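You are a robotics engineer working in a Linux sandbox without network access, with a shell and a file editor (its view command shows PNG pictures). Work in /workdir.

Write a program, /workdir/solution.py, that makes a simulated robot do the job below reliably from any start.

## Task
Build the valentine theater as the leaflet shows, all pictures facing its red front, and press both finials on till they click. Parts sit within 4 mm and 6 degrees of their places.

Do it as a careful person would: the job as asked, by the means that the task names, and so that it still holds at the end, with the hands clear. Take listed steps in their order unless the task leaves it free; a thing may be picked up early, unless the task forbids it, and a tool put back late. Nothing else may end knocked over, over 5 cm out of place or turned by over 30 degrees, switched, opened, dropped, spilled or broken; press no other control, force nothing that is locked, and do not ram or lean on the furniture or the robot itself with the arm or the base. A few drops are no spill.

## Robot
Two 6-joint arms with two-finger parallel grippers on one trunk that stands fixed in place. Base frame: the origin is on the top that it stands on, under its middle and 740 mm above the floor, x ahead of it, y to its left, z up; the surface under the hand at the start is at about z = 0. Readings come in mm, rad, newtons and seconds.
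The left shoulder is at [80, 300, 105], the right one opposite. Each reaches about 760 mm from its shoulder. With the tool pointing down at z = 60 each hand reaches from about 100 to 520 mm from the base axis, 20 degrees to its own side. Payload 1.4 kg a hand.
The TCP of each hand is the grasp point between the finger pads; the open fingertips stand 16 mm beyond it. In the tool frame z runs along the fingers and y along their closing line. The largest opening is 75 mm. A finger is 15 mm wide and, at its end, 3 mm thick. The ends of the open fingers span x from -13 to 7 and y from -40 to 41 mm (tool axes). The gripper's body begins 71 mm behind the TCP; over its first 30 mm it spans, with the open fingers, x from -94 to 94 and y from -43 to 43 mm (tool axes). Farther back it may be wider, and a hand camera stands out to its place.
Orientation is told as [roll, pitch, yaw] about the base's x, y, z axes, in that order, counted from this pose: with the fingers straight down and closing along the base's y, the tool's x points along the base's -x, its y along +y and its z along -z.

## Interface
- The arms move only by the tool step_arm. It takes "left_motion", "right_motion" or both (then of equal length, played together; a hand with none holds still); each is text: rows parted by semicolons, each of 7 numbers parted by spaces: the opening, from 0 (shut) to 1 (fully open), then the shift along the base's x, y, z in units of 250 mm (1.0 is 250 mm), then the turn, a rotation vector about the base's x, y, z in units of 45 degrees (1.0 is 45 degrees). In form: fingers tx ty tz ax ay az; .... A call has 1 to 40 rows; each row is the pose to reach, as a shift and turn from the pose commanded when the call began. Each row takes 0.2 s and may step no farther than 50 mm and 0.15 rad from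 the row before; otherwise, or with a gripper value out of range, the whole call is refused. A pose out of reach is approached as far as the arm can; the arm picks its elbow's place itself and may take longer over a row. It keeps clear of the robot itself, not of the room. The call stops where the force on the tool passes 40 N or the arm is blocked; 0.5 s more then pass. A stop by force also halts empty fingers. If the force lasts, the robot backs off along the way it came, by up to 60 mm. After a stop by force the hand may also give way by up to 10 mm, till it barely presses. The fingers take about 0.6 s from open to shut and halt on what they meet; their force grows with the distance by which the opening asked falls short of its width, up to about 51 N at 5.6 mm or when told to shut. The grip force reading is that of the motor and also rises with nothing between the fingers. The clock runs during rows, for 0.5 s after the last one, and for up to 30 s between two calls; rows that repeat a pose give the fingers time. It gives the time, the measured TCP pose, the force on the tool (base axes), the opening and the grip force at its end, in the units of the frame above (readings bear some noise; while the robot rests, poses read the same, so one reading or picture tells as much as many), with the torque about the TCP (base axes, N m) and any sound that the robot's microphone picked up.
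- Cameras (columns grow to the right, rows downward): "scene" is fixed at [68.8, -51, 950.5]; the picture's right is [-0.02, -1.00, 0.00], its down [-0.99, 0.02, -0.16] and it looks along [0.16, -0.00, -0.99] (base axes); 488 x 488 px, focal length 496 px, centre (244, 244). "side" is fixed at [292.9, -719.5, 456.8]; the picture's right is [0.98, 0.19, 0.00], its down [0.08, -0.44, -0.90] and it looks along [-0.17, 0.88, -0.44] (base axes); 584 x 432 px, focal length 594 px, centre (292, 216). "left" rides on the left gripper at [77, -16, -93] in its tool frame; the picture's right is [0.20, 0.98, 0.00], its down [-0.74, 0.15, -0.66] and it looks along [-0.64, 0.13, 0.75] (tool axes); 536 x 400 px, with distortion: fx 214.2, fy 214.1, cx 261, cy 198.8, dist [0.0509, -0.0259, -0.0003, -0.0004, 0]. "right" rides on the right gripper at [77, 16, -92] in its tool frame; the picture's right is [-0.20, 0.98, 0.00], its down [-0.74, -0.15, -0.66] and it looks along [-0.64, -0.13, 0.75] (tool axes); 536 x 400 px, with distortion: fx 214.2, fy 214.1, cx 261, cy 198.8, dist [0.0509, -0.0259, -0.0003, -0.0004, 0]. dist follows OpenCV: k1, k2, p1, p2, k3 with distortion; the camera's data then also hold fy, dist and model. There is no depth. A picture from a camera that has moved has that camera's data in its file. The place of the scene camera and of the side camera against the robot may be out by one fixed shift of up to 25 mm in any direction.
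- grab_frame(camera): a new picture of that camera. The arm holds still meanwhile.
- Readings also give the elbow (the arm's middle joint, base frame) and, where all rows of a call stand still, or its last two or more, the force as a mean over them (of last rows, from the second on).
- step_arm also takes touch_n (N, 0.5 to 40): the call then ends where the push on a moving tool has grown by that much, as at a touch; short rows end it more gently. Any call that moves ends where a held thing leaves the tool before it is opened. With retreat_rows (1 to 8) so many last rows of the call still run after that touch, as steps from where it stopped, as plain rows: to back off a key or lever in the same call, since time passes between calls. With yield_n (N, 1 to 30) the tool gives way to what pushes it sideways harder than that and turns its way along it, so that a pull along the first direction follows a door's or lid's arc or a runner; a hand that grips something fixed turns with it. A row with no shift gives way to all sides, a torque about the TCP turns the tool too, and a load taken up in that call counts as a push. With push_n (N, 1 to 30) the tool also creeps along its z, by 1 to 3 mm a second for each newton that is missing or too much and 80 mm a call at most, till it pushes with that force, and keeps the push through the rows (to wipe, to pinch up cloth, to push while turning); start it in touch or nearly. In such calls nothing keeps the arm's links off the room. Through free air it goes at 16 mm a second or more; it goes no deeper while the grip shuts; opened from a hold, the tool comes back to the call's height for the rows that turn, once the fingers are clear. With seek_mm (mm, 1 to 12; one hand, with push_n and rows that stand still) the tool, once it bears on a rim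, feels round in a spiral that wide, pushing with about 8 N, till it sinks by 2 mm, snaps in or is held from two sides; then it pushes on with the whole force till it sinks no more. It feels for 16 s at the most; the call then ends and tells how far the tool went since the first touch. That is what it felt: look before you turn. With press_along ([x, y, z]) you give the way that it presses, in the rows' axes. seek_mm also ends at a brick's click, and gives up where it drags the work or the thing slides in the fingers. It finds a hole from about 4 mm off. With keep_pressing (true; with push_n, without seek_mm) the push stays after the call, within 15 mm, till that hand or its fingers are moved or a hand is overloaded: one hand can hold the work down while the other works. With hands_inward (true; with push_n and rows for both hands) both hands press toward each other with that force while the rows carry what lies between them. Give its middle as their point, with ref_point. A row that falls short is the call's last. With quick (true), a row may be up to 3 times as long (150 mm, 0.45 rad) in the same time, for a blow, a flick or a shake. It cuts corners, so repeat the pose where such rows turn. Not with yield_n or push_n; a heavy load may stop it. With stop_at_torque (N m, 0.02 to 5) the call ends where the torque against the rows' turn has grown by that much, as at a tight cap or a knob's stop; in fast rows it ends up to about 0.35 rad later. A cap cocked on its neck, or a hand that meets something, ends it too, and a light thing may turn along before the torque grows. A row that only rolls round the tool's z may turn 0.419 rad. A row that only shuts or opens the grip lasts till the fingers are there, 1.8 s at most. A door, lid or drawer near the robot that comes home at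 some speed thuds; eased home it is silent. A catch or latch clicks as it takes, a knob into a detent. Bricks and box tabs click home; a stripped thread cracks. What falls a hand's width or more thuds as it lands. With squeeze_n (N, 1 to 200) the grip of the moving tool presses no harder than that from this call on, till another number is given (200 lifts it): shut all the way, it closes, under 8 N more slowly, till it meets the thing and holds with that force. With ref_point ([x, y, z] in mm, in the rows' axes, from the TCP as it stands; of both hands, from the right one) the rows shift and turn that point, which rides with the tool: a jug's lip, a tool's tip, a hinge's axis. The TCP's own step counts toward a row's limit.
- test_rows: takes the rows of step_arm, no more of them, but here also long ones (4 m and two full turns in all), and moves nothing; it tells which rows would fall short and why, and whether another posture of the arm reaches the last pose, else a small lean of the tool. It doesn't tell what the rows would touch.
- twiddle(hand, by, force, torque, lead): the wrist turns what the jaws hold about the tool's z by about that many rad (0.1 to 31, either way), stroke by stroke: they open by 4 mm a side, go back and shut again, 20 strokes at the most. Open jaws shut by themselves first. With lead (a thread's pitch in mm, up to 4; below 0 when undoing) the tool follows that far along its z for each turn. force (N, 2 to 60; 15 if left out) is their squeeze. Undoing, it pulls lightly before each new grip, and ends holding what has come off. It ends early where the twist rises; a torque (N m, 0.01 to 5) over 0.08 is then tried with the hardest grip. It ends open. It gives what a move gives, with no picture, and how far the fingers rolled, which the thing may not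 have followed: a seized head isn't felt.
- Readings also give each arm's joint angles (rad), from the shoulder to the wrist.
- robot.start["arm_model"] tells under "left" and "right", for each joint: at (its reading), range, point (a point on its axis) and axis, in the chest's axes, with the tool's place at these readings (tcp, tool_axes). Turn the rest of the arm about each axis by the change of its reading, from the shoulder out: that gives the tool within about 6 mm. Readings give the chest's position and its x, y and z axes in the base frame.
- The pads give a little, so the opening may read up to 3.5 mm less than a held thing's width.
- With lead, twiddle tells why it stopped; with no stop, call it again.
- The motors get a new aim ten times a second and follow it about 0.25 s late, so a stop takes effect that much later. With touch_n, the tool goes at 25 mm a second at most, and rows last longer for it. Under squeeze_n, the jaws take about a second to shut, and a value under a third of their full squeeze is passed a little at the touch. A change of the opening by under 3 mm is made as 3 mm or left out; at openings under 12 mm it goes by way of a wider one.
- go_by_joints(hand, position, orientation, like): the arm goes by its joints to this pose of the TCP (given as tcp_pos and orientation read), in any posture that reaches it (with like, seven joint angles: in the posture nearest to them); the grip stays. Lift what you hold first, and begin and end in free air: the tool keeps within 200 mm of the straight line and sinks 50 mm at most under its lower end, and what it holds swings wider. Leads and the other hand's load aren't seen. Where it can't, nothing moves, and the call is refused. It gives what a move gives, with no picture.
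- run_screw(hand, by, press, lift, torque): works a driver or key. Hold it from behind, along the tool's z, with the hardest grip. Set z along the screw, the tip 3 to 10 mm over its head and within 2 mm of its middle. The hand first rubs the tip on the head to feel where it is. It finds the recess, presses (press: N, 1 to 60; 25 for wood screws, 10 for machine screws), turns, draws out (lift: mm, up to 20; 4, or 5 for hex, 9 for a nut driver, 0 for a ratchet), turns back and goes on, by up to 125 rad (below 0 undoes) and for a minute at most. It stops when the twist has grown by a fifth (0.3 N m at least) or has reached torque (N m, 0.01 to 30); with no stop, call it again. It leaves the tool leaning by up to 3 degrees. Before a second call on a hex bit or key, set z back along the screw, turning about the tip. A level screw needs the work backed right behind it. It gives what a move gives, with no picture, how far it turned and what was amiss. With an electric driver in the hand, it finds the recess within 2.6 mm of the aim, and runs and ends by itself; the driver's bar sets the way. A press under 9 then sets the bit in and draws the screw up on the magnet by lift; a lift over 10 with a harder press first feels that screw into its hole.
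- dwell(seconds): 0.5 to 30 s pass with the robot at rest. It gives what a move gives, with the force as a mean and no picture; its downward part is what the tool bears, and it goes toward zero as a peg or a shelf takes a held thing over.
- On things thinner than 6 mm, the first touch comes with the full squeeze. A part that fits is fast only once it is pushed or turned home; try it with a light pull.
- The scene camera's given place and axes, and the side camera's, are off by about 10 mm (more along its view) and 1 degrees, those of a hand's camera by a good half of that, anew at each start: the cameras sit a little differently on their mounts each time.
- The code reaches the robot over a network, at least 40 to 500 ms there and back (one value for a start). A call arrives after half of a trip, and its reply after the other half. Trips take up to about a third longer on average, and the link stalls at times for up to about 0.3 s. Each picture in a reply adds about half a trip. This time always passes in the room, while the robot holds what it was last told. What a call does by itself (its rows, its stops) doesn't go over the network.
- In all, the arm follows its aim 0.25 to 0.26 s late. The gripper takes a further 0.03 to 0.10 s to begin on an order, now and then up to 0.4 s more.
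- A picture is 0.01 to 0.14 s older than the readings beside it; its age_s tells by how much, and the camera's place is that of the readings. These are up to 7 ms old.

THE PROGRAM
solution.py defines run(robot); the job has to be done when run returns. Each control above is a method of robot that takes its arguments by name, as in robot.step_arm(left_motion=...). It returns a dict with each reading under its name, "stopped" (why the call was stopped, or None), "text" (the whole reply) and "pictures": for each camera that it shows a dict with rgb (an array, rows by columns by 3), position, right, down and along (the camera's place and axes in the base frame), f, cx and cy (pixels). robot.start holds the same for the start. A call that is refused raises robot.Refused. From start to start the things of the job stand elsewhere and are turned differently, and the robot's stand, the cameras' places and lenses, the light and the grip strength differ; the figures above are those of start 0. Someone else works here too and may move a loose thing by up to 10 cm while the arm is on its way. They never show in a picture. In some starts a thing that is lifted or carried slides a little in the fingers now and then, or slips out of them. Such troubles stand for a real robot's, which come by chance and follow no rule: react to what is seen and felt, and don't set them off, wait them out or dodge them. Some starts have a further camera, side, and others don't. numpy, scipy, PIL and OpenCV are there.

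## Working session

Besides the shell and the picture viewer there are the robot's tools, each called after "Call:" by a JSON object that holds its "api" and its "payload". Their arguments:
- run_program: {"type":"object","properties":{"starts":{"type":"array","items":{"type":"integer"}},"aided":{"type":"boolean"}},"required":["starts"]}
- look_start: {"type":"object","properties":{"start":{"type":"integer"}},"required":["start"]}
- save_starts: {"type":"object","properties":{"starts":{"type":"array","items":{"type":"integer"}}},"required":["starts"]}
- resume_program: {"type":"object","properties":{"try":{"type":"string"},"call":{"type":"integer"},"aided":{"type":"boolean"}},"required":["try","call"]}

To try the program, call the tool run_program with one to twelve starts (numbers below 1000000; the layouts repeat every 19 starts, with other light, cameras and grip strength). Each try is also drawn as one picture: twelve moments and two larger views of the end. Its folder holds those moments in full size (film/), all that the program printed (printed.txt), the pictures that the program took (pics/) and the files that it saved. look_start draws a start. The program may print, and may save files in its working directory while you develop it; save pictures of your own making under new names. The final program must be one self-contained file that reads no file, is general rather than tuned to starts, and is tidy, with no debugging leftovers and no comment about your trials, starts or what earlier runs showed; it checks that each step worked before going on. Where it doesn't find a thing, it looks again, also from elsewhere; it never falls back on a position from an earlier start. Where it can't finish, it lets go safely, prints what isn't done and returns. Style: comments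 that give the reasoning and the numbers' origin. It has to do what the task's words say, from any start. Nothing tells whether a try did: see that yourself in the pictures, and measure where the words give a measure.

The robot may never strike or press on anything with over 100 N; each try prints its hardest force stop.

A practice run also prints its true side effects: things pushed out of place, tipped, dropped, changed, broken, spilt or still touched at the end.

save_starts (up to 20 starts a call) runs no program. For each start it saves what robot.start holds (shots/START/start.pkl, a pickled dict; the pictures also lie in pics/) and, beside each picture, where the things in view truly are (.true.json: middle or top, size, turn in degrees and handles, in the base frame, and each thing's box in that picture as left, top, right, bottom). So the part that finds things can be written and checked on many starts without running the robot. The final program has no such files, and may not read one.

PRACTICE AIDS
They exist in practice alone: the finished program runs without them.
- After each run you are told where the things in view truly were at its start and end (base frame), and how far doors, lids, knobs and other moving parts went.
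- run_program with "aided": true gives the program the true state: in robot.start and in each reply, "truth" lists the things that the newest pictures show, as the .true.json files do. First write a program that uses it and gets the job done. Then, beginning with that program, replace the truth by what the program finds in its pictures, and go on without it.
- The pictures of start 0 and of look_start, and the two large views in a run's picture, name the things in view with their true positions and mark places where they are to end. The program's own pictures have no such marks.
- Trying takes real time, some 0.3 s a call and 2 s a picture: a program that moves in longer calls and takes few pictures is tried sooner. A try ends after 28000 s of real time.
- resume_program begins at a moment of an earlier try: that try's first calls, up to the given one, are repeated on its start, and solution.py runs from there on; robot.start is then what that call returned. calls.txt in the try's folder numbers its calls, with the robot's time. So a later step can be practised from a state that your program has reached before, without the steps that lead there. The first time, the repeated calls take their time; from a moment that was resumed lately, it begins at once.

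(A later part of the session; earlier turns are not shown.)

```bash
cd /workdir; ls; ls runs | tail -30; diff -r src src_036 && echo same
```

```text
dev
pics
runs
shots
solution.py
src
src_013
src_016
src_019
src_020
src_021
src_022
src_023
src_026
src_031
src_036
src_pre
start0
tmp
032_start141
032_start142
032_start143
032_start144
033_start132
033_start33
033_start58
033_start88
034_start132
034_start33
034_start58
034_start88
035_start127
035_start132
035_start137
035_start140
035_start143
035_start58
036_start132
036_start145
036_start146
036_start147
036_start148
036_start149
036_start150
036_start151
036_start152
036_start153
036_start154
036_start155
same
```

```bash
cd /workdir; cat src/k_job.py
```

```text
# ---------------------------------------------------------------- the job

STEPS = ('wall_a', 'wall_b', *CARDS, 'roof', 'finial_a', 'finial_b', 'cat', 'heart')  # as in the leaflet
SHEETS = (*CARDS, 'cat', 'heart')
# The parts that have no holder: their colour, the poses that they can lie in, and two points of theirs by
# which poses are told apart.
FINIAL = ('gold', [shift(0, 0, BOARD_TOP)] + [lying(a) for a in range(0, 360, 15)], [(0, 0, 0), (0, 0, 34)])
LOOSE = dict(roof=('red', [pose(rz(a), (0, 0, BOARD_TOP)) for a in range(-90, 90, 3)], [(66, 80, 0), (-66, -80, 0)]),
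             finial_a=FINIAL, finial_b=FINIAL)
# Offsets (x, y, turn in degrees) to try when a part stays on its slot's rim, which takes it from about 1 mm off.
PECKS = np.array([(0, 0, 0), (0, 0, 0), (0.8, 0.6, 0), (-0.8, -0.6, 0), (0.8, -0.6, 0.5), (-0.8, 0.6, -0.5),
                  (1.6, 1.3, 0), (-1.6, -1.3, 0), (1.6, -1.3, 0), (-1.6, 1.3, 0)])
# How a part may have moved since it was seen: in the fingers, on the board, as it was let go, and in a fall.
SLID, PUSHED = spread((3, 0.7, 3), (1.5, 4, 1.5)), spread((3, 3, 0), (0, 0, 3))
RELEASED, FALLEN = spread((1, 1, 3), (2, 2, 1)), spread((6, 6, 3), (3, 3, 5))
SEATED = spread((0.35, 0.35, 0.15), (0.15, 0.15, 0.3))  # a part's play in its seat
# A sheet sways by up to LEAN degrees in its holder, whose slot is 12 mm deep and 1 mm wider than it.
LEAN, LEANT = 4.7, spread((0.3, 0.3, 0), (0, 2, 0.2))
PEG = np.array([0, PEG_Y - WALL_Y, 138])  # on a wall: the pads' middle, when the fingertips hold it by its peg


class Place:
    """Where a part is to go: its possible poses as the belief has them now, the things that these depend on,
    and how far above them it first meets a rim."""

    def __init__(self, poses, anchors, depth):
        self.poses, self.anchors, self.depth = poses, anchors, depth
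        self.rise, self.resting = depth + 13, anchors == ['board']

    def way_out(self, T):
        """The tool's poses on its way off a part that it has put here."""
        return from_above(T)[::-1] if self.resting else withdrawal(T)


def seat_of(belief, part):
    """The part's place in the theater.  The right wall is turned round, so that its grooves face inward."""
    at = belief.pose

    def across(x, y, z):
        """The frame midway between this point of the left wall and its mirror image on the right one."""
        left, right = apply(at('wall_b'), (x, y, z)), apply(at('wall_a'), (-x, y, z))
        return pose(rz(math.atan2(right[0] - left[0], left[1] - right[1]) / DEG), (left + right) / 2)

    height, walls = WALL_TOP - SLOT_FLOOR, ['wall_a', 'wall_b']
    if part in walls:
        T = shift(MIDDLE, WALL_Y, SLOT_FLOOR) if part == 'wall_b' else pose(rz(180), (MIDDLE, -WALL_Y, SLOT_FLOOR))
        return Place(lambda: [at('stage') @ T], ['stage'], STAGE_TOP - SLOT_FLOOR)
    if part in CARDS:
        x, depth = GROOVE_STEP * (2 - CARDS.index(part)), WALL_TOP - STAGE_TOP
        return Place(lambda: [across(x, -0.8, height) @ shift(0, 0, -depth)], walls, depth)
    if part == 'roof':
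        return Place(lambda: [across(0, PEG_Y - WALL_Y, height) @ pose(rz(a)) for a in (0, 180)], walls, 18)
    if part == 'cat':
        return Place(lambda: [at('stage') @ shift(-70.05, -30, SLOT_FLOOR)], ['stage'], STAGE_TOP - SLOT_FLOOR)
    if part == 'heart':  # the roof may lie either way round, but the heart is to face the front
        turn = 180 * (at('roof')[0, :3] @ at('stage')[0, :3] < 0)
        return Place(lambda: [at('roof') @ pose(rz(turn), (0, 0, 4.5))], ['roof'], 15.5)
    wall, peg = 'wall_b' if part == 'finial_a' else 'wall_a', (0, PEG_Y - WALL_Y, ROOF_TOP - SLOT_FLOOR)
    return Place(lambda: [pose(rz(a), apply(at(wall), peg)) for a in range(0, 360, 15)], [wall], 13.5)


def grounded(part, T):
    """The pose T, raised or lowered onto the board or the table; over the board's edge, in between."""
    marks = apply(T, LOOSE[part][2])
    share = np.clip(off_board(marks.mean(0)) / (0.4 * norm(np.subtract(*marks))), 0, 1)
    foot = 0 if T[2, 2] > 0.5 else lying(0)[2, 3] - BOARD_TOP
    return pose(T[:3, :3], (*T[:2, 3], BOARD_TOP * (1 - share) + foot))


def landed(belief, part, T):
    """Where a part comes to rest that falls straight down from T.  The roof tips till its middle is lowest."""
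    foot = 0.95 * SHAPES[part].cloud[SHAPES[part].cloud[:, 2] == 0]  # on its very rim it would not stay
    blocks = Blocks([(belief.pose(name), ranges) for name in belief.things() if name != part
                     for ranges in SHAPES[name].boxes[:1 if name == 'room' else None]])
    falls = (blocks.distance(apply(T, foot)[:, None] - np.outer(np.arange(600), (0, 0, 1))) < 0.5).argmax(1)
    if part != 'roof':
        return shift(0, 0, -falls.min()) @ T
    x, y, z = apply(T, foot).T
    plane = linprog((0, 0, 1), -np.c_[x - T[0, 3], y - T[1, 3], np.ones(len(x))], falls - z, bounds=(None, None)).x
    return pose(rot(np.arctan((plane[1], -plane[0], 0))) @ rz(heading(T)), (*T[:2, 3], plane[2]))


def rest_at(belief, part, T, grasp):
    """A place on the board, in the open or in one of the holders there, which are 12 mm high.  With a finial
    it is the tool that goes as planned, however the finial has turned in the fingers."""
    holders = Blocks([(np.eye(4), ranges) for ranges in SHAPES['board'].boxes[1:]])
    by_tool = part.startswith('finial')
    return Place(lambda: [T @ grasp.T @ belief.value[part] if by_tool and part in belief.holder else T], ['board'],
                 12 * (part not in LOOSE and holders.distance(apply(T, SHAPES[part].cloud)).min() < 2))


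def swung(belief, part):
    """A finial turns easily about its ball, on the board and in the fingers: that move, for finials only."""
    if not part.startswith('finial'):
        return []
    if part in belief.holder:
        return [([part], spread(0.5, 9))]
    lever = carry(-BALL_Z * belief.pose(part)[:3, 2])
    return [([part], lever @ spread((1.5, 1.5, 0), (0, 0, 12)) @ lever.T)]


def mistaken(belief, part):
    """After a big move, a wall's fit may lie one groove off, or off along them: those moves, for walls only."""
    held = part in belief.holder
    steps = [(-GROOVE_STEP, 0, 0), (GROOVE_STEP, 0, 0)] + [(0, 0, -11), (0, 0, 11)] * held
    return [([part], SLID if held else PUSHED, belief.value[part] @ shift(*step))
            for step in steps if part.startswith('wall')]


def tipped(end, degrees, inset):
    """A wall, against its level pose: tipped about its foot's corner at this end (1 or -1), and set back from there."""
    return shift(end * (62 - inset), 0, 0) @ pose(ry(end * degrees)) @ shift(-end * 62, 0, 0)


class Job:
    def __init__(self, robot):
        self.belief = Belief()
        self.hands = Hands(robot, self.belief)
        self.eyes = Eyes(self.hands)
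        self.built = ['stage']
        # Where to begin looking for the loose parts: the free patches left and right of the stage's front.
        self.last_seen = {part: np.array([-90.0, 200 if part == 'roof' else -125]) for part in LOOSE}
        self.missed_at = np.full(2, np.inf)
        self.taken = None  # how the held part sat in the fingers at first
        self.setbacks = 0  # with the part at hand

    def prepare(self):
        for hand in SIDE:
            self.eyes.rise(hand)
        find_board(self.belief, self.hands.robot)
        for hand in SIDE:
            self.eyes.calibrate(hand)
            self.clear_away(hand)

    def clear_away(self, *hands):
        """Parks these hands, or both: high up, and as far as there is room swung outward, off the other arm's way
        and the scene camera's view.  A hand that has no free way is tried again after the other."""
        belief = self.belief
        for hand in hands or (*SIDE, 'left'):
            stands = np.array([(SIDE[hand] * swing, -0.25, 1.5, 1.17, 0, 0) for swing in (0.65, 0.9, 0.4, 0.1, -0.2)])
            room = np.minimum(self.hands.space(hand).clearance(stands), 40)
            T = Links(belief.value[hand + ' base'], stands[room.argmax()]).tool()
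            if norm(gap(T, belief.tool(hand))[:3]) > 30:
                with contextlib.suppress(Trouble):
                    self.hands.travel(hand, T)

    def spot(self, part, view, radius):
        """Looks for a loose part by its colour, round where it was last seen.  Tells whether it is as believed,
        as far as this view shows; if not, it is moved in the belief, or forgotten."""
        belief, (colour, rests, marks) = self.belief, LOOSE[part]
        others = {name: body for name, body in belief.bodies(view.name).items() if name != part}
        was, size = belief.value.get(part), 2 if part == 'roof' else 1

        def scan(middle, reach, step, *more):
            """The scores of its poses round middle, and the best pose."""
            poses = [grounded(part, shift(*middle, 0) @ rest) for rest in rests] + list(more)
            poses = [shift(*-middle, 0) @ T for T in poses]
            scores = cover(view, others, SHAPES[part].solids, colour, poses, middle, reach, step * size)
            k, *cell = np.unravel_index(scores.argmax(), scores.shape)
            x, y = middle + step * size * (np.array(cell) - len(scores[0]) // 2)
            return scores, grounded(part, shift(x, y, 0) @ poses[k])

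        _, roughly = scan(self.last_seen[part], radius, np.clip(radius / 70, 1.5, 2.2))
        scores, T = scan(apply(roughly, marks).mean(0)[:2], 18, 0.8)
        if was is not None:
            stays = scan(apply(was, marks).mean(0)[:2], 18, 0.8, was)[0][-1]
            stays = stays[(slice(len(stays) // 2 - 3, len(stays) // 2 + 4),) * 2].max()
            shown = bare(view, apply(was, SHAPES[part].cloud), others)[0].mean()
            twins = [was, was @ pose(rz(180))]  # the roof looks the same either way round
            near = any(np.linalg.norm(apply(T, marks) - apply(twin, marks), axis=1).max() < 8 for twin in twins)
            if stays < 0.45 or not near: say('spot?', part, view.name, 'stays %.2f shown %.2f best %.2f' % (stays, shown, scores.max()), near)  #dev
            if (near or scores.max() < max(0.35, stays + 0.05)) and stays > 0.4 * shown - 0.1:
                return True
        belief.forget(part)
        say('spot', part, view.name, round(float(scores.max()), 2), T[:3, 3], round(heading(T)), 'lying' if T[2, 2] < 0.5 else '')
        if scores.max() > 0.35:
            # It may lean on something: a finial on the board's edge, the roof on whatever is under it.
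            leans = abs(off_board(apply(T, marks).mean(0))) < norm(np.subtract(*marks)) / 2
            if part == 'roof':
                T = landed(belief, part, shift(0, 0, 30) @ T)
                leans = leans or T[2, 2] < 0.9999
            belief.put(part, T, spread((2.5, 2.5, 0.1 + leans), (0.1 + 2 * leans, 0.1 + 2 * leans, 10 / size ** 2)))
            belief.see([view], [part])
            self.last_seen[part] = apply(belief.pose(part), marks).mean(0)[:2]
        return False

    def lies_loose(self, part):
        """Whether the part has no holder and isn't on top of the theater."""
        return part in LOOSE and (part not in self.belief.value or self.belief.pose(part)[2, 3] < WALL_TOP - 10)

    def survey(self):
        """With both arms out of the way, looks from above at what may have been moved."""
        self.clear_away()
        belief, views = self.belief, self.eyes.look('scene')
        for part in SHEETS:
            if part in belief.value and part not in self.built:
                belief.loosen([part], LEANT / 9)
        self.eyes.follow(views, (self.built, PUSHED), (self.built, 10 * PUSHED))
        for part in filter(self.lies_loose, LOOSE):
            for radius in (150, 320):
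                self.spot(part, views[0], radius)
                if part in belief.value:
                    break

    def search(self, part):
        """Looks with the hands' cameras for a part that the scene camera doesn't show."""
        for hand in (*SIDE, *SIDE):
            for T in self.eyes.vantages(hand, np.r_[self.last_seen[part], 20], (260, 320), 50, 2):
                with contextlib.suppress(Trouble):
                    self.hands.travel(hand, T, margin=40)
                    views = self.eyes.look(hand)
                    self.belief.see(views)
                    self.spot(part, views[0], 150)
                if part in self.belief.value:
                    return
            self.clear_away(hand)
        raise Trouble(f'the {part} is nowhere in sight')

    def sight(self, part, hand):
        """Makes sure, with the hand that is about to touch it, where the part is."""
        views, T = self.eyes.look(hand), self.belief.pose(part)
        moves = [([part], PUSHED)] + [([part], FALLEN)] * (part == 'roof')
        moves += swung(self.belief, part) + mistaken(self.belief, part)
        if part in SHEETS:  # seen edge on, a sheet shows other edges if it leans the other way
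            poses = [pose(rz(heading(T)) @ ry(lean), T[:3, 3]) for lean in (-LEAN, 0, LEAN)]
            moves = [([part], LEANT)] + [([part], LEANT / 4, P) for P in poses]
        fits = self.eyes.follow(views, *moves)
        say('approach', part, np.round(fits[part], 2), tw(gap(self.belief.pose(part), T)))
        # The hand's shadow can hide the colour, so a part that was found again at the same place is trusted.
        where = self.last_seen.get(part)
        doubtful = self.lies_loose(part) and not (fits[part][0] > 0.5 and fits[part][1] > 20)
        if doubtful and norm(where - self.missed_at) > 5 and not self.spot(part, views[0], 25):
            self.missed_at = where
            raise Trouble(f'the {part} is not where it was seen')

    def sweep(self, part, hand, tools):
        self.hands.fingers(hand, Planner.FORK)
        self.hands.travel(hand, tools[0])
        self.sight(part, hand)
        self.hands.settle(hand, tools[1], 1.0, 1.0)
        self.hands.slide(hand, *tools[2:], step=3)
        self.belief.forget(part)
        self.last_seen[part] = tools[-1][:2, 3]

    def take(self, part, hand, grasp):
        belief, hands = self.belief, self.hands
        hands.fingers(hand, grasp.opening)
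        hands.travel(hand, from_above(belief.pose(part) @ grasp.T)[0])
        for k in (1, 2):
            self.sight(part, hand)
            way = from_above(belief.pose(part) @ grasp.T)
            hands.settle(hand, way[k - 1], 1.5, 1.0)
            hands.settle(hand, way[k], 1.0, 0.7)
        T = inv(belief.tool(hand)) @ belief.pose(part)
        width = hands.fingers(hand, 0, squeeze_n=grasp.squeeze)
        say('width', width, hands.reply[hand + '_grasp_force'], hands.reply[hand + '_ft_force'], tw(gap(T, inv(grasp.T))))
        if not max(1.0, grasp.width - 4 - 20 * grasp.rough) < width < grasp.width + 3 + 8 * grasp.rough:
            hands.fingers(hand, grasp.opening)
            if part in LOOSE:
                belief.forget(part)
            raise Trouble(f'the fingers closed to {width:.0f} mm on the {part}')
        # The pads center the part between them, and turn a plate flat against them.
< truncated lines 265-379 >
...hands how the held part and the theater stand to each other; if wide, from above too.
        One fit may not catch all of a big move, so then it looks again."""
        belief, pushes = self.belief, [(self.built, size * PUSHED) for size in (1, 10)[:1 + wide]]
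        self.caught_by_peg(part)
        for _ in range(3):
            before, views = belief.value[part], self.eyes.look(*SIDE, *['scene'] * wide)
            self.eyes.follow(views, *self.slips(part), *mistaken(belief, part), *pushes)
            say('check', np.round(self.eyes.fits[part], 2), 'moved', tw(gap(self.belief.value[part], before)), 'since taken', gap(self.belief.value[part], self.taken)[:3])
            if norm(gap(belief.value[part], before)[:3]) < 8:
                break

    def hover(self, part, hand, goal, rim):
        """Brings the part down to goal.  It may have slid in the fingers, so it goes by steps that would press with
        7 N at the most.  If it meets the rim early, that tells how far it has slid, and it is lifted again."""
        belief, hands = self.belief, self.hands
        if belief.pose(part)[2, 3] < goal[2, 3] - 3:
            hands.slide(hand, shift(0, 0, goal[2, 3] - belief.pose(part)[2, 3]) @ belief.tool(hand))
        start = belief.pose(part)
        twist = gap(goal, start)
        count = max(1, math.ceil(-twist[2] / 3.5))
        for k in range(1, count + 1):
            shares = np.minimum(1, np.array((3, 3, 1, 3, 3, 3)) * k / count)  # lined up after a third of the way
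            hands.slide(hand, nudge(start, twist * shares) @ inv(belief.value[part]))
            if hands.lift(hand) > 4:
                over = apply(belief.pose(part), SHAPES[part].cloud)[:, 2].min() - rim
                say('EARLY', round(over, 1), hands.reply[hand + '_ft_force'])
                belief.value[part] = belief.sunk(part, belief.value[part], np.clip(over, 0, 25))
                belief.loosen([part], SLID)
                self.jolt()
                hands.slide(hand, shift(0, 0, 10) @ belief.tool(hand))
                return False
        return True

    def enter(self, part, hand, place, k):
        """Gets the part's foot past the rim, by light touches: from some 6 N on it would turn in the fingers.
        The cat, which is held by its edges, turns at any touch.  A wall is as long as its slot, so it goes in
        by the corner nearer the hand, is drawn to the slot's end, and is set level there.
        At a touch the wrist gives away from the arm: a card then slides off the near wall's rim, but drags the
        far wall along, with hardly any force.  So it keeps to the near side of its 0.7 mm of play."""
        belief, hands, depth = self.belief, self.hands, place.depth
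        near = -np.sign(inv(belief.value[part])[:2, 2])  # the part's ends toward the hand
        grooved = part in CARDS and not place.resting
        lean = shift(0, 0.35 * near[1] * grooved, 0)
        moves = [(z, lean) for z in np.arange(0, -6.1, -1.2)]
        if part.startswith('wall') and not place.resting:
            lean = tipped(near[0], 4, 3)
            moves = ([(z, lean) for z, _ in moves[:5]]
                     + [(-4.8, tipped(near[0], a, -2.5)) for a in (4, 2.4, 1.6, 0.8, 0)] + moves[5:])

        def over(height, offset=np.eye(4), turn=0):
            return offset @ shift(0, 0, depth + height) @ place.poses()[k] @ pose(rz(turn))

        for number, (x, y, turn) in enumerate(PECKS * belief.rng.choice((-1, 1), 3)):
            for _ in range(4):
                arrived = self.hover(part, hand, over(8) @ lean, over(0)[2, 3])
                self.check(part, wide=number % 4 == 2)
                if arrived and np.abs(gap(belief.pose(part), over(8) @ lean) * (1, 1, 1, 60, 60, 60)).max() < 3:
                    break
            else:
                raise Trouble(f"the {part} doesn't come to rest over its place")
            say('hover', np.array((x, y, turn)), 'off', tw(gap(belief.pose(part), over(8) @ lean)))
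            if depth == 0:
                return
            seat = over(-depth, shift(x, y, 0), turn)
            for height in (5, 3.2, 1.8):
                hands.slide(hand, shift(0, 0, depth + height) @ seat @ lean @ inv(belief.value[part]))
            height, met = self.feel(part, hand, seat, [shift(0, 0, depth + z) @ seat @ T for z, T in moves], 4.5)
            dragged = grooved and norm(gap(belief.pose(part), seat)[:2]) > 2.2
            if not dragged and (not met or height < depth - 3.8):
                return
            hands.play(hand, hands.line(hand, [shift(0, 0, depth + 7 - height) @ belief.tool(hand)], 4))
        raise Trouble(f"the {part} doesn't go into its place")

    def lower(self, part, hand, place, k, short):
        """Slides the part home, or to short of there.  A part that stops a little higher is askew, and drops home
        once let go.  A card that stops much higher runs beside a groove, and more force would spread the walls."""
        belief, hands = self.belief, self.hands
        for allowed in (2.2, 2.2, 5):
            seat = shift(0, 0, short) @ place.poses()[k]
            now = belief.pose(part)[2, 3] - seat[2, 3]
            heights = [*np.arange(now - 4, 25, -9), *np.arange(min(now - 2, 22), 4.5, -3),
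                       *np.arange(min(now - 1, 4), -1.5 if short else -7, -1.5)]
            goals = [shift(0, 0, z) @ seat for z in heights or [0]]
            height, _ = self.feel(part, hand, seat, goals, 4.5 + allowed / 1.5, 0.4)
            eased = shift(0, 0, height) @ seat @ inv(belief.value[part])  # takes the push off
            hands.play(hand, hands.line(hand, [eased]))
            if -4.5 < height < allowed or place.depth == 0:
                return
            belief.strain(hand)
            if height > 15:
                break
            self.check(part)
            say('lowered', tw(gap(belief.pose(part), place.poses()[k])))
        raise Trouble(f'the {part} stops {height:.0f} mm above its place')

    def press(self, part, hand, place, k):
        """Presses a finial down its peg till it clicks.  The wrist is so soft that an aim straight down would
        drag the theater sideways, so the aim is set off by what each joint gives."""
        belief, hands = self.belief, self.hands
        seat = place.poses()[k]
        self.feel(part, hand, seat, [shift(0, 0, z) @ seat for z in np.arange(5.5, 0, -1.2)], 3)
        tool, drift, clicked = belief.tool(hand), np.zeros(6), False
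        for newtons in np.arange(3, 34, 1.5):
            sunk = shift(0, 0, min(0, belief.tool(hand)[2, 3] - tool[2, 3])) @ tool
            hands.play(hand, [nudge(hands.as_read(hand, sunk, newtons * (SERVO + FLEX)), drift)] * 2)
            drift += 0.4 * gap(hands.as_read(hand, sunk, newtons * FLEX), hands.reading[hand]) * (1, 1, 0, 1, 1, 1)
            say('press', newtons, tw(gap(belief.pose(part), seat)), np.array(hands.reply[hand + '_ft_force']), tw(drift))
            if 'snap' in hands.reply.get('heard', '') or 'click' in hands.reply.get('heard', ''):
                clicked = True
                break
        gone = clicked * (tool[2, 3] - (seat @ inv(belief.value[part]))[2, 3])
        hands.play(hand, hands.line(hand, [shift(0, 0, 0.5 - gone) @ tool], 4))  # takes the push off
        say('eased', tw(gap(belief.pose(part), seat)), np.array(hands.reply[hand + '_ft_force']))
        for _ in range(4):
            self.jolt()
        if not clicked:
            raise Trouble(f"the {part} doesn't click")

    def set_down(self, part, hand, grasp, place):
        belief, hands = self.belief, self.hands
        self.draw_out(part, hand)
        k = self.bring(part, hand, grasp, place)
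        mark(self, part + ' over')
        self.enter(part, hand, place, k)
        if part.startswith('finial') and not place.resting:
            self.press(part, hand, place, k)
        else:
            self.lower(part, hand, place, k, grasp.short * (not place.resting))
        belief.put(part, place.poses()[k], SEATED)
        hands.fingers(hand, grasp.opening)
        with contextlib.suppress(Trouble):  # the end of the way out may lie just beyond the arm's reach
            hands.slide(hand, *place.way_out(belief.tool(hand))[1:])
        mark(self, 'left')
        self.confirm(part, OTHER[hand], place, k)

    def confirm(self, part, watcher, place, k):
        """Looks whether a part that was let go has stayed down in its place.  From low down, the edges behind a
        card can pass for its own, so a doubt is settled from higher up."""
        belief, resting, seen = self.belief, place.resting, []
        for sure in (False, True):
            belief.put(part, place.poses()[k], SEATED + resting * PUSHED / 9)
            cloud = apply(belief.pose(part), SHAPES[part].cloud)
            if sure:
                top = np.r_[cloud.mean(0)[:2], cloud[:, 2].max()]
                with contextlib.suppress(Trouble):
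                    self.eyes.watch(watcher, top, [([part], RELEASED)], lambda trial: trial.rows(part)[:3],
                                    lowest=top[2] + 100)
            theater = self.built + [part] * (not resting)
            moves = [([part], RELEASED), (theater, PUSHED)] + swung(belief, part) * resting + seen
            fit = self.eyes.follow(self.eyes.look(*SIDE), *moves)[part]
            seen = [([part], RELEASED / 4, belief.pose(part)), *mistaken(belief, part)]
            height = apply(belief.pose(part) - place.poses()[k], SHAPES[part].cloud)[:, 2].max()
            say('left', part, np.round(fit, 2), tw(gap(belief.pose(part), place.poses()[k])), round(height, 1))
            if resting:
                self.last_seen[part] = cloud.mean(0)[:2]
                return
            if height < 3 or fit[0] < 0.4 or part.startswith('finial'):  # a finial has clicked
                self.built.append(part)
                return
        raise Trouble(f'the {part} stands {height:.0f} mm too high')

    def advance(self, part):
        """Brings the part to its seat, or to where it can be taken in a better way."""
        belief = self.belief
        self.survey()
        mark(self, part)
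        if part not in belief.value:
            self.search(part)
        seat = seat_of(belief, part)
        planner = Planner(belief, part, seat)
        plan = planner.plan()
        if plan is None and part.startswith('finial'):
            say('PLAN sweep')
            return self.sweep(part, *planner.sweep())
        if plan is None:
            raise Trouble(f'no hand can bring the {part} to its place')
        hand, grasp, rest = plan
        say('PLAN', part, hand, desc(grasp), grasp.short, grasp.rough, None if rest is None else (rest[:2, 3], round(heading(rest))), planner.note)
        self.take(part, hand, grasp)
        source = rest_at(belief, part, belief.pose(part), grasp)
        goal = seat if rest is None else rest_at(belief, part, rest, grasp)
        for attempt in range(5):
            # If it won't go to its place as it is held, or hangs by its top edge, it is put back, to be taken anew.
            back = attempt > 2 or part.startswith('wall') and apply(inv(belief.value[part]), PADS)[2] > 114
            try:
                return self.set_down(part, hand, grasp, source if back else goal)
            except Dropped as trouble:
                self.report(trouble)
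                return self.recover(part, hand, grasp, seat, source)
            except Trouble as trouble:
                if part not in belief.holder:
                    raise
                self.report(trouble)
        self.let_go(part, hand, grasp.opening)
        raise Trouble(f'the {part} could not be put back')

    def recover(self, part, hand, grasp, seat, source):
        """Looks for a part that has slipped out: right under the hand, in its seat, and where it came from."""
        belief, hands = self.belief, self.hands
        mark(self, 'dropped')
        T = landed(belief, part, belief.pose(part))
        places = [P for P in (*seat.poses()[:2], *source.poses())
                  if norm(gap(P, T)[:2]) < 10 and abs(gap(P, T)[5]) < 0.2]
        belief.put(part, T, RELEASED)
        hands.fingers(hand, grasp.opening)
        self.back_off()
        views = self.eyes.look(*SIDE, 'scene')
        moves = ([part], FALLEN), *[([part], RELEASED, P) for P in places], (self.built, PUSHED)
        fit = self.eyes.follow(views, *moves)[part]
        say('recover', np.round(fit, 2), T[:3, 3], tw(gap(belief.pose(part), T)))
        self.last_seen[part] = apply(belief.pose(part), SHAPES[part].cloud).mean(0)[:2]
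        off = min(norm(gap(belief.pose(part), P) * (1, 1, 1, 40, 40, 40)) for P in seat.poses())
        if fit[0] < 0.35:
            belief.forget(part)
        elif off < 2.5 and not part.startswith('finial'):
            self.built.append(part)

    def let_go(self, part, hand, opening):
        """Lowers the held part till it touches something, and leaves it there."""
        belief, hands = self.belief, self.hands
        height = apply(belief.pose(part), SHAPES[part].cloud)[:, 2].min()
        with contextlib.suppress(Trouble):
            hands.play(hand, hands.line(hand, [shift(0, 0, -height) @ belief.tool(hand)]), touch_n=8)
        belief.put(part, belief.pose(part), PUSHED + RELEASED)
        hands.fingers(hand, opening)

    def back_off(self):
        """Takes a hand that is close to things up from them."""
        for hand in SIDE:
            if self.hands.space(hand).clearance(self.belief.angles_for(hand, self.belief.tool(hand)))[0] < 8:
                with contextlib.suppress(Trouble):
                    self.hands.slide(hand, shift(0, 0, 22) @ self.belief.tool(hand))

    def build(self, part):
        """Tells whether the part got to its seat."""
        self.setbacks = 0
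        for _ in range(12):
            if part in self.built or part not in (*LOOSE, *self.belief.value) or self.setbacks > 10:
                break
            try:
                self.advance(part)
            except Trouble as trouble:
                self.report(trouble)
                self.back_off()
        return part in self.built

    def report(self, trouble):
        self.setbacks += 1
        say('trouble', trouble)
        print(f'Setback: {trouble}.')


def run(robot):
    job = Job(robot)
    try:
        job.prepare()
        # Up to the roof, each part would shut out the one before it.  The last four stand by themselves, so one
        # that can't be got at is tried again when the others are out of its way.
        for part in STEPS + STEPS[-4:]:
            if not job.build(part) and 'roof' not in job.built:
                break
            say('cpu', round(time.process_time()))
        job.clear_away()
    except Trouble as trouble:
        job.report(trouble)
    missing = [part for part in STEPS if part not in job.built]
    print('Not in place: ' + ', '.join(missing) if missing else 'The theater is built.')
```

```bash
cd /workdir; for s in 150 151 155; do echo "== $s"; grep -n -i "trouble" runs/036_start$s/said.txt; done; echo; grep -c . runs/036_start*/said.txt; grep -h -i "trouble" runs/036_start*/said.txt | cut -c1-150
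```

```text
== 150
153:[428] trouble the pink stops 101 mm above its place
== 151
158:[445] trouble the pink stops 100 mm above its place
== 155
178:[523] trouble the roof is not where it was seen

runs/036_start132/said.txt:295
runs/036_start145/said.txt:274
runs/036_start146/said.txt:278
runs/036_start147/said.txt:278
runs/036_start148/said.txt:283
runs/036_start149/said.txt:294
runs/036_start150/said.txt:290
runs/036_start151/said.txt:298
runs/036_start152/said.txt:317
runs/036_start153/said.txt:297
runs/036_start154/said.txt:297
runs/036_start155/said.txt:283
[428] trouble the pink stops 101 mm above its place
[445] trouble the pink stops 100 mm above its place
[523] trouble the roof is not where it was seen
```

```bash
cd /workdir; sed -n 262,382p src/k_job.py
```

```text
                belief.forget(part)
            raise Trouble(f'the fingers closed to {width:.0f} mm on the {part}')
        # The pads center the part between them, and turn a plate flat against them.
        x, _, z = apply(T, grasp.spot)
        ball = part.startswith('finial')
        R = T[:3, :3] if ball else rot(np.cross(T[:3, :3] @ grasp.T[:3, 1], (0, 1, 0))) @ T[:3, :3]
        belief.holder[part] = hand
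        belief.set(part, pose(R, (x, 0, z)) @ inv(shift(*grasp.spot)), spread(0, 0))
        belief.loosen([part], spread((0.9, 0.3, 0.9), (0.6, 0.8, 0.6)) + ball * spread(0, 1)
                      + grasp.rough * spread((2, 0.5, 0.5), (2, 2, 12)))
        self.taken = belief.value[part]

    def slips(self, part):
        """The ways in which the held part may have moved: a little any way, or well down in the fingers."""
        down, doubt = self.belief.tool(self.belief.holder[part])[2, :3], SLID / 4
        doubt[:3, :3] += 4 ** 2 * np.outer(down, down)
        depths = range(0, 56 if part.startswith('wall') else 16, 8)
        sunk = [([part], doubt, self.belief.sunk(part, self.taken, mm)) for mm in depths]
        return [([part], SLID)] + (swung(self.belief, part) or sunk)

    def caught_by_peg(self, part):
        """Tells whether a wall has just slid so far that the fingers have shut on its 7 mm peg, and notes that."""
        belief = self.belief
        above = PEG[2] - apply(inv(belief.value[part]), PADS)[2]
        if not (part.startswith('wall') and belief.opening[belief.holder[part]] < 9.5 and above > 8):
            return False
        T = belief.sunk(part, belief.value[part], above)
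        self.taken = belief.value[part] = shift(0, -apply(T, PEG)[1], 0) @ T
        belief.loosen([part], SLID + spread(0, 3))
        return True

    def draw_out(self, part, hand):
        """Lifts the held part straight up till it is clear of all, and looks how it sits in the fingers."""
        belief, space, start = self.belief, self.hands.space(hand), self.belief.pose(part)
        cloud = apply(start, SHAPES[part].cloud)
        up = next((up for up in range(2, 150, 4) if space.blocks.distance(cloud + (0, 0, up)).min() > 10), 26)
        self.hands.slide(hand, self.hands.raised(hand, shift(0, 0, min(up, 26)) @ belief.tool(hand), max(up - 14, 12)))
        if self.caught_by_peg(part):  # a poor hold, and the wall has hardly left its place
            self.hands.slide(hand, shift(0, 0, min(0, start[2, 3] - belief.pose(part)[2, 3])) @ belief.tool(hand))
            raise Dropped(f'the {part} slid through the fingers')
        before = belief.value[part]  #dev
        self.eyes.follow(self.eyes.look(hand), *self.slips(part))
        say('lifted', up, np.round(self.eyes.fits[part], 2), tw(gap(belief.value[part], before)), belief.opening[hand])

    def ferry(self, part, hand, T):
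        """Carries a wall to over the tool pose T, if there is a straight way, and tells so.  A toppled wall is too
        wide for the fingers.  So it goes level, 18 mm above the stage, with a look after each short stretch: if it
        slips, it comes down still between the fingers, and isn't dragged along."""
        belief, hands, held = self.belief, self.hands, self.belief.value[part]
        start, end = (shift(0, 0, STAGE_TOP + 18 - (U @ held)[2, 3]) @ U for U in (belief.tool(hand), T))
        free, clear = hands.space(hand).rating(straight(start, end))
        say('ferry', round(free, 2), round(clear, 1))
        if free < 0.04 or clear < 10:
            return False
        for U in [start] + straight(start, end, 45):
            hands.slide(hand, U, step=12)
            self.caught_by_peg(part)
            self.eyes.follow(self.eyes.look(hand), *self.slips(part))
            say('ferried', np.round(self.eyes.fits[part], 2), tw(gap(belief.value[part], held)), belief.opening[hand])
            if norm(gap(belief.value[part], held)[:3]) > 8:
                raise Trouble(f'the {part} has slid in the fingers')
        return True

    def bring(self, part, hand, grasp, place):
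        """Carries the part over its place and has the other hand look on.  Gives the number of the pose taken."""
        belief, hands = self.belief, self.hands
        held = copy.copy(grasp)
        held.T = inv(belief.value[part])
        grade, k = Planner(belief, part, place).best_seat(hand, held)
        say('bring', round(grade, 2), k)
        if grade == 0:
            raise Trouble(f'as the {part} is held, its place is out of reach')
        over = shift(0, 0, place.rise) @ place.poses()[k] @ held.T
        if not (part.startswith('wall') and self.ferry(part, hand, over)):
            hands.travel(hand, hands.raised(hand, over, 14), margin=30)  # higher by what it may slide down on the way

        def rows(trial):
            """How the state shifts the part's corners against what it is to meet."""
            own, foot = trial.rows(part), trial.pose(part)[:3, 3]
            levers = np.c_[[1, 1, 0.5, 25, 25, 50 * (not part.startswith('finial'))]]
            return np.concatenate([(own - carry(foot - trial.pose(anchor)[:3, 3]) @ trial.rows(anchor)) * levers
                                   for anchor in place.anchors])

        tool = shift(0, 0, grasp.short) @ place.poses()[k] @ held.T
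        stations = tool, place.way_out(tool)[-1], shift(0, 0, place.rise / 2 - grasp.short) @ tool
        below = [(T, ranges) for T in stations for ranges in hand_boxes(hand, grasp.opening)]
        mouth = place.poses()[k][:3, 3] + (0, 0, place.depth + 5)
        self.eyes.watch(OTHER[hand], mouth, [([part], SLID), (place.anchors, PUSHED)], rows, below)
        self.check(part)  # while it is still above the pegs, which the middle card clears by only 0.5 mm
        return k

    def feel(self, part, hand, seat, goals, limit, give=0.0):
        """Takes the part through these poses, told against its seat, till it pushes with limit newtons (3, once
        it is down) or stays behind by as much, at 2 N a millimetre.  It gives way sideways by a share of what
        it is pushed aside.  Tells how high it then is, and whether it met anything."""
        belief, hands = self.belief, self.hands
        log = []  #dev
        for goal in goals:
            aside = gap(belief.pose(part), goal) * (1, 1, 0, 1, 1, 1)
            hands.play(hand, hands.line(hand, [nudge(goal, give * aside) @ inv(belief.value[part])], 4))
            height = belief.pose(part)[2, 3] - seat[2, 3]
            behind = belief.pose(part)[2, 3] - goal[2, 3]
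            met = hands.lift(hand) > (limit if height > 2.2 else 3) or behind > 0.8 * limit
            log.append((round(float(height), 1), round(float(belief.pose(part)[2, 3] - goal[2, 3]), 1), round(hands.lift(hand), 1)))  #dev
            if met:
                break
        say('feel', met, log[-9:], 'max', max(f[2] for f in log), tw(gap(belief.pose(part), seat)))
        self.jolt()
        return height, met

    def jolt(self):
        """The stage stands loose, so a touch may have shifted all that is built, and each part within its play."""
        self.belief.loosen(self.built, spread((0.3, 0.3, 0), (0, 0, 0.15)))
        for part in self.built[1:]:
            self.belief.loosen([part], spread((0.1, 0.1, 0), (0.05, 0.03, 0.03)))

    def check(self, part, wide=False):
        """Looks with both hands how the held part and the theater stand to each other; if wide, from above too.
        One fit may not catch all of a big move, so then it looks again."""
        belief, pushes = self.belief, [(self.built, size * PUSHED) for size in (1, 10)[:1 + wide]]
        self.caught_by_peg(part)
```

```bash
cd /workdir; sed -n 135,175p runs/036_start150/said.txt | cut -c1-330; echo ======; sed -n 142,178p runs/036_start151/said.txt | cut -c1-330
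```

```text
[386] feel True [(14.1, 1.1, 1.1), (11.0, 1.0, 0.1), (8.1, 1.1, -0.7), (5.5, 1.5, 0.3), (4.0, 1.5, -0.4), (2.4, 1.4, -0.7), (0.8, 1.3, -0.2), (-0.6, 1.4, 1.2), (-1.0, 2.5, 6.8)] max 6.8 [-0.11 -0.09 -0.98  0.1   0.05 -0.07]
[389] mark left
[391] left green [ 0.49 65.  ] [-0.04  0.04 -0.02  0.03  0.05 -0.03] 0.0
[391] cpu 243
[394] mark pink
[394] PLAN pink right hd90 t43 at(0, 0, 98) 0 False None 2.9
[397] approach pink [ 0.32 59.  ] [-0.01  0.03  0.01 -0.01 -0.07 -0.  ]
[400] approach pink [ 0.36 64.  ] [-0.02  0.    0.01 -0.   -0.02  0.  ]
[402] width 2.3 54.8 [1.7, -0.5, 0.7] [ 0.54 -0.23 -0.44 -0.08  0.21  0.07]
[404] lifted 26 [ 0.58 65.  ] [-0.18 -0.28 -0.46 -0.08  0.07 -0.26] 2.3
[404] bring 1.66 0
[405] watch 40 (np.float64(1.53), array([-249.74,   -4.53,  267.5 ]))
[408] check [  0.51 178.  ] moved [ 0.04 -0.02 -0.08 -0.   -0.04 -0.03] since taken [-0.14 -0.3  -0.54]
[408] mark pink over
[416] check [  0.56 196.  ] moved [ 0.05  0.05 -0.05 -0.02 -0.02  0.01] since taken [-0.09 -0.25 -0.59]
[416] hover [ 0. -0.  0.] off [ 0.76 -0.09 -0.91  0.16 -0.1   0.02]
[425] feel False [(108.2, -0.1, 0.1), (107.5, 0.4, 0.6), (106.2, 0.3, 0.3), (105.4, 0.7, 0.9), (105.3, 1.8, 1.3), (105.1, 2.8, -0.5)] max 1.3 [ -0.14   0.74 105.12   0.04  -0.25  -0.13]
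[427] feel True [(104.7, 3.6, 2.0), (101.4, 9.2, 8.8)] max 8.8 [  0.24   8.46 101.35   1.85  -0.65   0.27]
[428] trouble the pink stops 101 mm above its place
[430] lifted 18 [  0.5 107. ] [-0.02 -0.04  0.01  0.01 -0.02 -0.02] 2.3
[430] bring 1.67 0
[431] watch 40 (np.float64(1.24), array([-205.06,   76.16,  270.22]))
[434] check [  0.55 225.  ] moved [ 0.22  0.09 -0.21 -0.01  0.02  0.02] since taken [ 0.11 -0.2  -0.8 ]
[434] mark pink over
[442] check [  0.59 213.  ] moved [-0.18  0.09  0.13 -0.08 -0.03 -0.01] since taken [-0.07 -0.11 -0.67]
[442] hover [ 0. -0. -0.] off [-1.28  0.27 -0.27 -0.19  0.23  0.15]
[451] feel False [(108.1, -0.2, 1.1), (107.3, 0.2, -0.1), (105.5, -0.4, 0.8), (104.2, -0.5, -0.7), (103.4, -0.1, 1.0), (102.4, 0.1, -0.6)] max 1.1 [ -0.63   0.3  102.41   0.1   -0.11   0.14]
[471] feel True [(16.6, 0.6, 0.9), (12.9, -0.1, -0.4), (10.9, 0.9, 0.0), (7.4, 0.4, -0.1), (3.9, -0.1, -0.4), (3.4, 0.9, 1.4), (1.7, 0.7, -0.5), (0.3, 0.8, 0.7), (-0.4, 1.6, 3.5)] max 3.5 [-0.21  0.19 -0.45  0.27 -0.37  0.  ]
[474] mark left
[476] left pink [ 0.61 76.  ] [-0.03  0.17  0.15 -0.12  0.07 -0.07] 0.3
[476] cpu 263
[479] mark curtain
[479] PLAN curtain right hd90 t40 at(0, 0, 98) 0 False None 3.01
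[482] approach curtain [ 0.54 87.  ] [-0.03  0.    0.   -0.   -0.06  0.01]
[484] approach curtain [ 0.58 98.  ] [-0.04 -0.01  0.   -0.   -0.    0.01]
[486] width 2.1 54.7 [0.7, 0.4, 2.9] [-0.29 -0.6   0.05  0.03 -0.12 -0.11]
[488] lifted 26 [  0.63 112.  ] [ 0.6  -0.09 -0.47 -0.17  0.17 -0.11] 2.1
[488] bring 1.83 0
[490] watch 40 (np.float64(0.71), array([-180.71,  124.89,  170.29]))
[493] check [  0.7 185. ] moved [-0.63  0.04  0.19 -0.01 -0.41  0.09] since taken [-0.02 -0.04 -0.27]
[493] mark curtain over
======
[397] PLAN pink right hd90 t43 at(0, 0, 92) 0 False None 2.68
[400] approach pink [ 0.32 58.  ] [ 0.    0.02  0.01 -0.01 -0.09 -0.  ]
[403] approach pink [ 0.38 60.  ] [-0.02  0.01  0.02 -0.01 -0.02  0.  ]
[405] width 2.5 59.2 [0.7, 0.0, 0.4] [-0.05 -0.32 -0.58  0.39  0.08 -0.17]
[407] lifted 26 [ 0.59 63.  ] [ 0.75 -0.07 -0.55 -0.09  0.51 -0.1 ] 2.5
[407] bring 1.3 0
[409] watch 40 (np.float64(1.22), array([-174.3 ,   83.59,   71.76]))
[412] check [  0.49 137.  ] moved [ 2.52  0.56 -2.03  0.17  0.23  0.48] since taken [ 3.27  0.49 -2.58]
[412] mark pink over
[420] check [  0.5 154. ] moved [-0.1   0.06  0.02 -0.04 -0.1  -0.05] since taken [ 3.17  0.55 -2.56]
[420] hover [-0. -0.  0.] off [ 0.61  0.32 -0.37  0.04 -0.07  0.12]
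[429] feel True [(107.9, -0.4, 2.0), (107.6, 0.5, 1.6), (107.4, 1.5, 1.5), (106.8, 2.1, 2.0), (106.0, 2.5, 2.3), (105.8, 3.5, 5.4)] max 5.4 [  0.91   4.32 105.78   1.38  -0.46   0.29]
[433] check [  0.49 156.  ] moved [-0.04  0.02  0.01 -0.02 -0.03 -0.04] since taken [ 3.13  0.56 -2.55]
[433] hover [-0. -0.  0.] off [ 0.82  1.36  0.52  0.49 -0.26 -0.2 ]
[442] feel False [(108.9, 0.6, 0.7), (107.7, 0.6, 0.7), (106.7, 0.8, 1.2), (104.9, 0.2, 1.8), (104.7, 1.2, 1.3), (104.0, 1.7, 3.2)] max 3.2 [ -0.11   2.05 103.99   0.67   0.14   0.15]
[444] feel True [(103.2, 3.2, 4.4), (100.4, 9.4, 9.1)] max 9.1 [  0.52   9.53 100.4    2.49  -0.4    0.67]
[445] trouble the pink stops 100 mm above its place
[447] lifted 18 [ 0.56 99.  ] [ 0.02  0.02  0.01 -0.02  0.    0.  ] 2.5
[447] bring 1.26 0
[448] watch 40 (np.float64(1.01), array([102.03, 123.37, 114.04]))
[452] check [  0.6 189. ] moved [-2.06 -0.21  1.36 -0.13 -0.58 -0.28] since taken [ 1.09  0.38 -1.17]
[452] mark pink over
[460] check [  0.59 164.  ] moved [-0.12  0.04  0.06 -0.03 -0.04  0.  ] since taken [ 0.97  0.41 -1.11]
[460] hover [-0.  0. -0.] off [ 0.42 -0.35 -0.07 -0.18  0.13  0.23]
[466] feel True [(108.5, 0.2, -0.2), (108.1, 1.0, 2.4), (108.5, 2.6, 5.0)] max 5.0 [  0.75   0.86 108.45   0.22  -0.33   0.01]
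[470] check [  0.55 162.  ] moved [-0.    0.02  0.02 -0.02  0.03 -0.01] since taken [ 0.97  0.43 -1.09]
[470] hover [-0.  0. -0.] off [ 0.91  0.45  0.25  0.2  -0.3   0.01]
[479] feel False [(108.6, 0.3, 0.8), (107.8, 0.7, 1.5), (106.6, 0.7, 0.2), (103.9, -0.8, -0.6), (103.1, -0.4, 0.3), (101.7, -0.6, 0.6)] max 1.5 [ -0.69   0.84 101.74   0.3    0.03  -0.11]
[499] feel True [(16.5, 0.5, 0.2), (13.7, 0.7, 0.5), (11.2, 1.2, 0.4), (7.6, 0.6, 1.5), (4.8, 0.8, -0.4), (2.9, 0.4, 1.5), (0.8, -0.2, -0.2), (-0.6, -0.1, 2.5), (-0.7, 1.3, 5.1)] max 5.1 [ 0.11 -0.53 -0.68  0.04 -0.29 -0.33]
[502] mark left
[504] left pink [ 0.38 23.  ] [ 0.1   0.11  0.11 -0.16  0.05  0.08] 0.3
[504] cpu 242
[507] mark curtain
[507] PLAN curtain right hd90 t40 at(0, 0, 98) 0 False None 2.97
[510] approach curtain [ 0.5 87. ] [-0.03  0.03  0.01 -0.   -0.01  0.03]
[512] approach curtain [ 0.53 92.  ] [-0.02  0.01 -0.   -0.   -0.04  0.02]
[515] width 2.0 59.6 [-0.6, -0.2, 0.0] [ 0.68  0.02 -0.74  0.18  0.32  0.15]
```

```bash
cd /workdir; grep -h ferry runs/036_start*/said.txt | cut -c1-60 | tr '\n' ';'; echo; grep -h -c WIDE runs/036_start*/said.txt | tr '\n' ' '; echo; sed -n 168,190p runs/036_start155/said.txt | cut -c1-260
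```

```text
[41] ferry 0.26 17.8;[102] ferry 0.47 17.2;[172] ferry 0.54 18.1;[38] ferry 0.59 17.7;[103] ferry 0.57 17.2;[169] ferry 0.63 18.0;[45] ferry 0.27 17.8;[111] ferry 0.48 17.5;[182] ferry 0.55 17.8;[40] ferry 0.42 17.5;[108] ferry 0.41 17.1;[176] ferry 0.67 17.9;[41] ferry 0.67 17.8;[110] ferry 0.57 17.4;[179] ferry 0.5 17.9;[43] ferry 0.38 17.8;[103] ferry 0.46 17.7;[175] ferry 0.53 18.0;[39] ferry 0.55 17.5;[103] ferry 0.55 17.2;[173] ferry 0.59 18.0;[41] ferry 0.67 17.7;[108] ferry 0.53 17.5;[175] ferry 0.55 18.0;[38] ferry 0.7 17.6;[100] ferry 0.57 16.9;[170] ferry 0.57 18.0;[42] ferry 0.48 17.5;[106] ferry 0.51 17.4;[173] ferry 0.63 17.9;[40] ferry 0.31 17.9;[105] ferry 0.16 17.8;[179] ferry 0.27 18.0;[39] ferry 0.65 17.5;[106] ferry 0.51 17.9;[173] ferry 0.59 18.1;
1 0 0 2 6 2 4 9 6 4 5 4 
[490] feel False [(107.3, -1.0, -0.4), (106.6, -0.5, 0.8), (105.2, -0.7, -1.1), (103.5, -1.2, 0.6), (102.8, -0.7, 1.0), (102.0, -0.3, 1.1)] max 1.1 [ -0.51  -0.83 102.03  -0.06   0.06  -0.08]
[511] feel True [(12.7, -0.3, 0.4), (10.2, 0.2, 0.2), (7.1, 0.1, 0.9), (3.1, -0.9, 0.3), (2.2, -0.3, 0.5), (1.0, -0.0, 0.3), (0.3, 0.8, -0.1), (-0.6, 1.4, 2.1), (-0.9, 2.6, 5.6)] max 5.6 [ 0.13 -0.69 -0.93  0.07  0.06 -0.32]
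[514] mark left
[516] left curtain [ 0.55 74.  ] [ 0.13  0.33 -0.2  -0.22  0.04  0.12] 0.0
[516] cpu 255
[519] mark roof
[519] PLAN roof right hd90 t40 at(0, 0, 20) 0 False None 3.38
[523] approach roof [  0.07 151.  ] [-0.01  0.02  0.02  0.01 -0.    0.01]
[523] spot? roof right camera stays 0.28 shown 0.92 best 0.78 False
[523] spot roof right camera 0.78 [-46.58 203.24   6.  ] 0 
[523] trouble the roof is not where it was seen
[526] mark roof
[526] PLAN roof left hd-90 t28 at(0, 0, 20) 0 False None 3.2
[529] approach roof [  0.68 151.  ] [ 0.17 -0.27  0.16 -0.04  0.17  0.14]
[532] approach roof [  0.64 174.  ] [ 0.13 -0.12 -0.   -0.01  0.03  0.  ]
[534] width 17.4 57.2 [0.0, -0.3, -0.7] [-0.11 -0.31  0.64  0.13  0.06 -0.27]
[536] lifted 22 [  0.49 190.  ] [-0.07  0.04 -0.47 -0.11  0.1  -0.1 ] 17.4
[536] bring 1.81 0
[537] watch 40 (np.float64(0.33), array([  -4.88, -212.08,  214.91]))
[540] check [  0.56 345.  ] moved [-0.02 -0.03 -0.05  0.04  0.02  0.03] since taken [-0.09  0.01 -0.51]
[540] mark roof over
[548] check [  0.51 348.  ] moved [-0.    0.01 -0.03  0.01 -0.03  0.01] since taken [-0.09  0.02 -0.55]
[548] hover [-0. -0. -0.] off [ 0.91  0.45  0.34 -0.21 -0.3   0.2 ]
```

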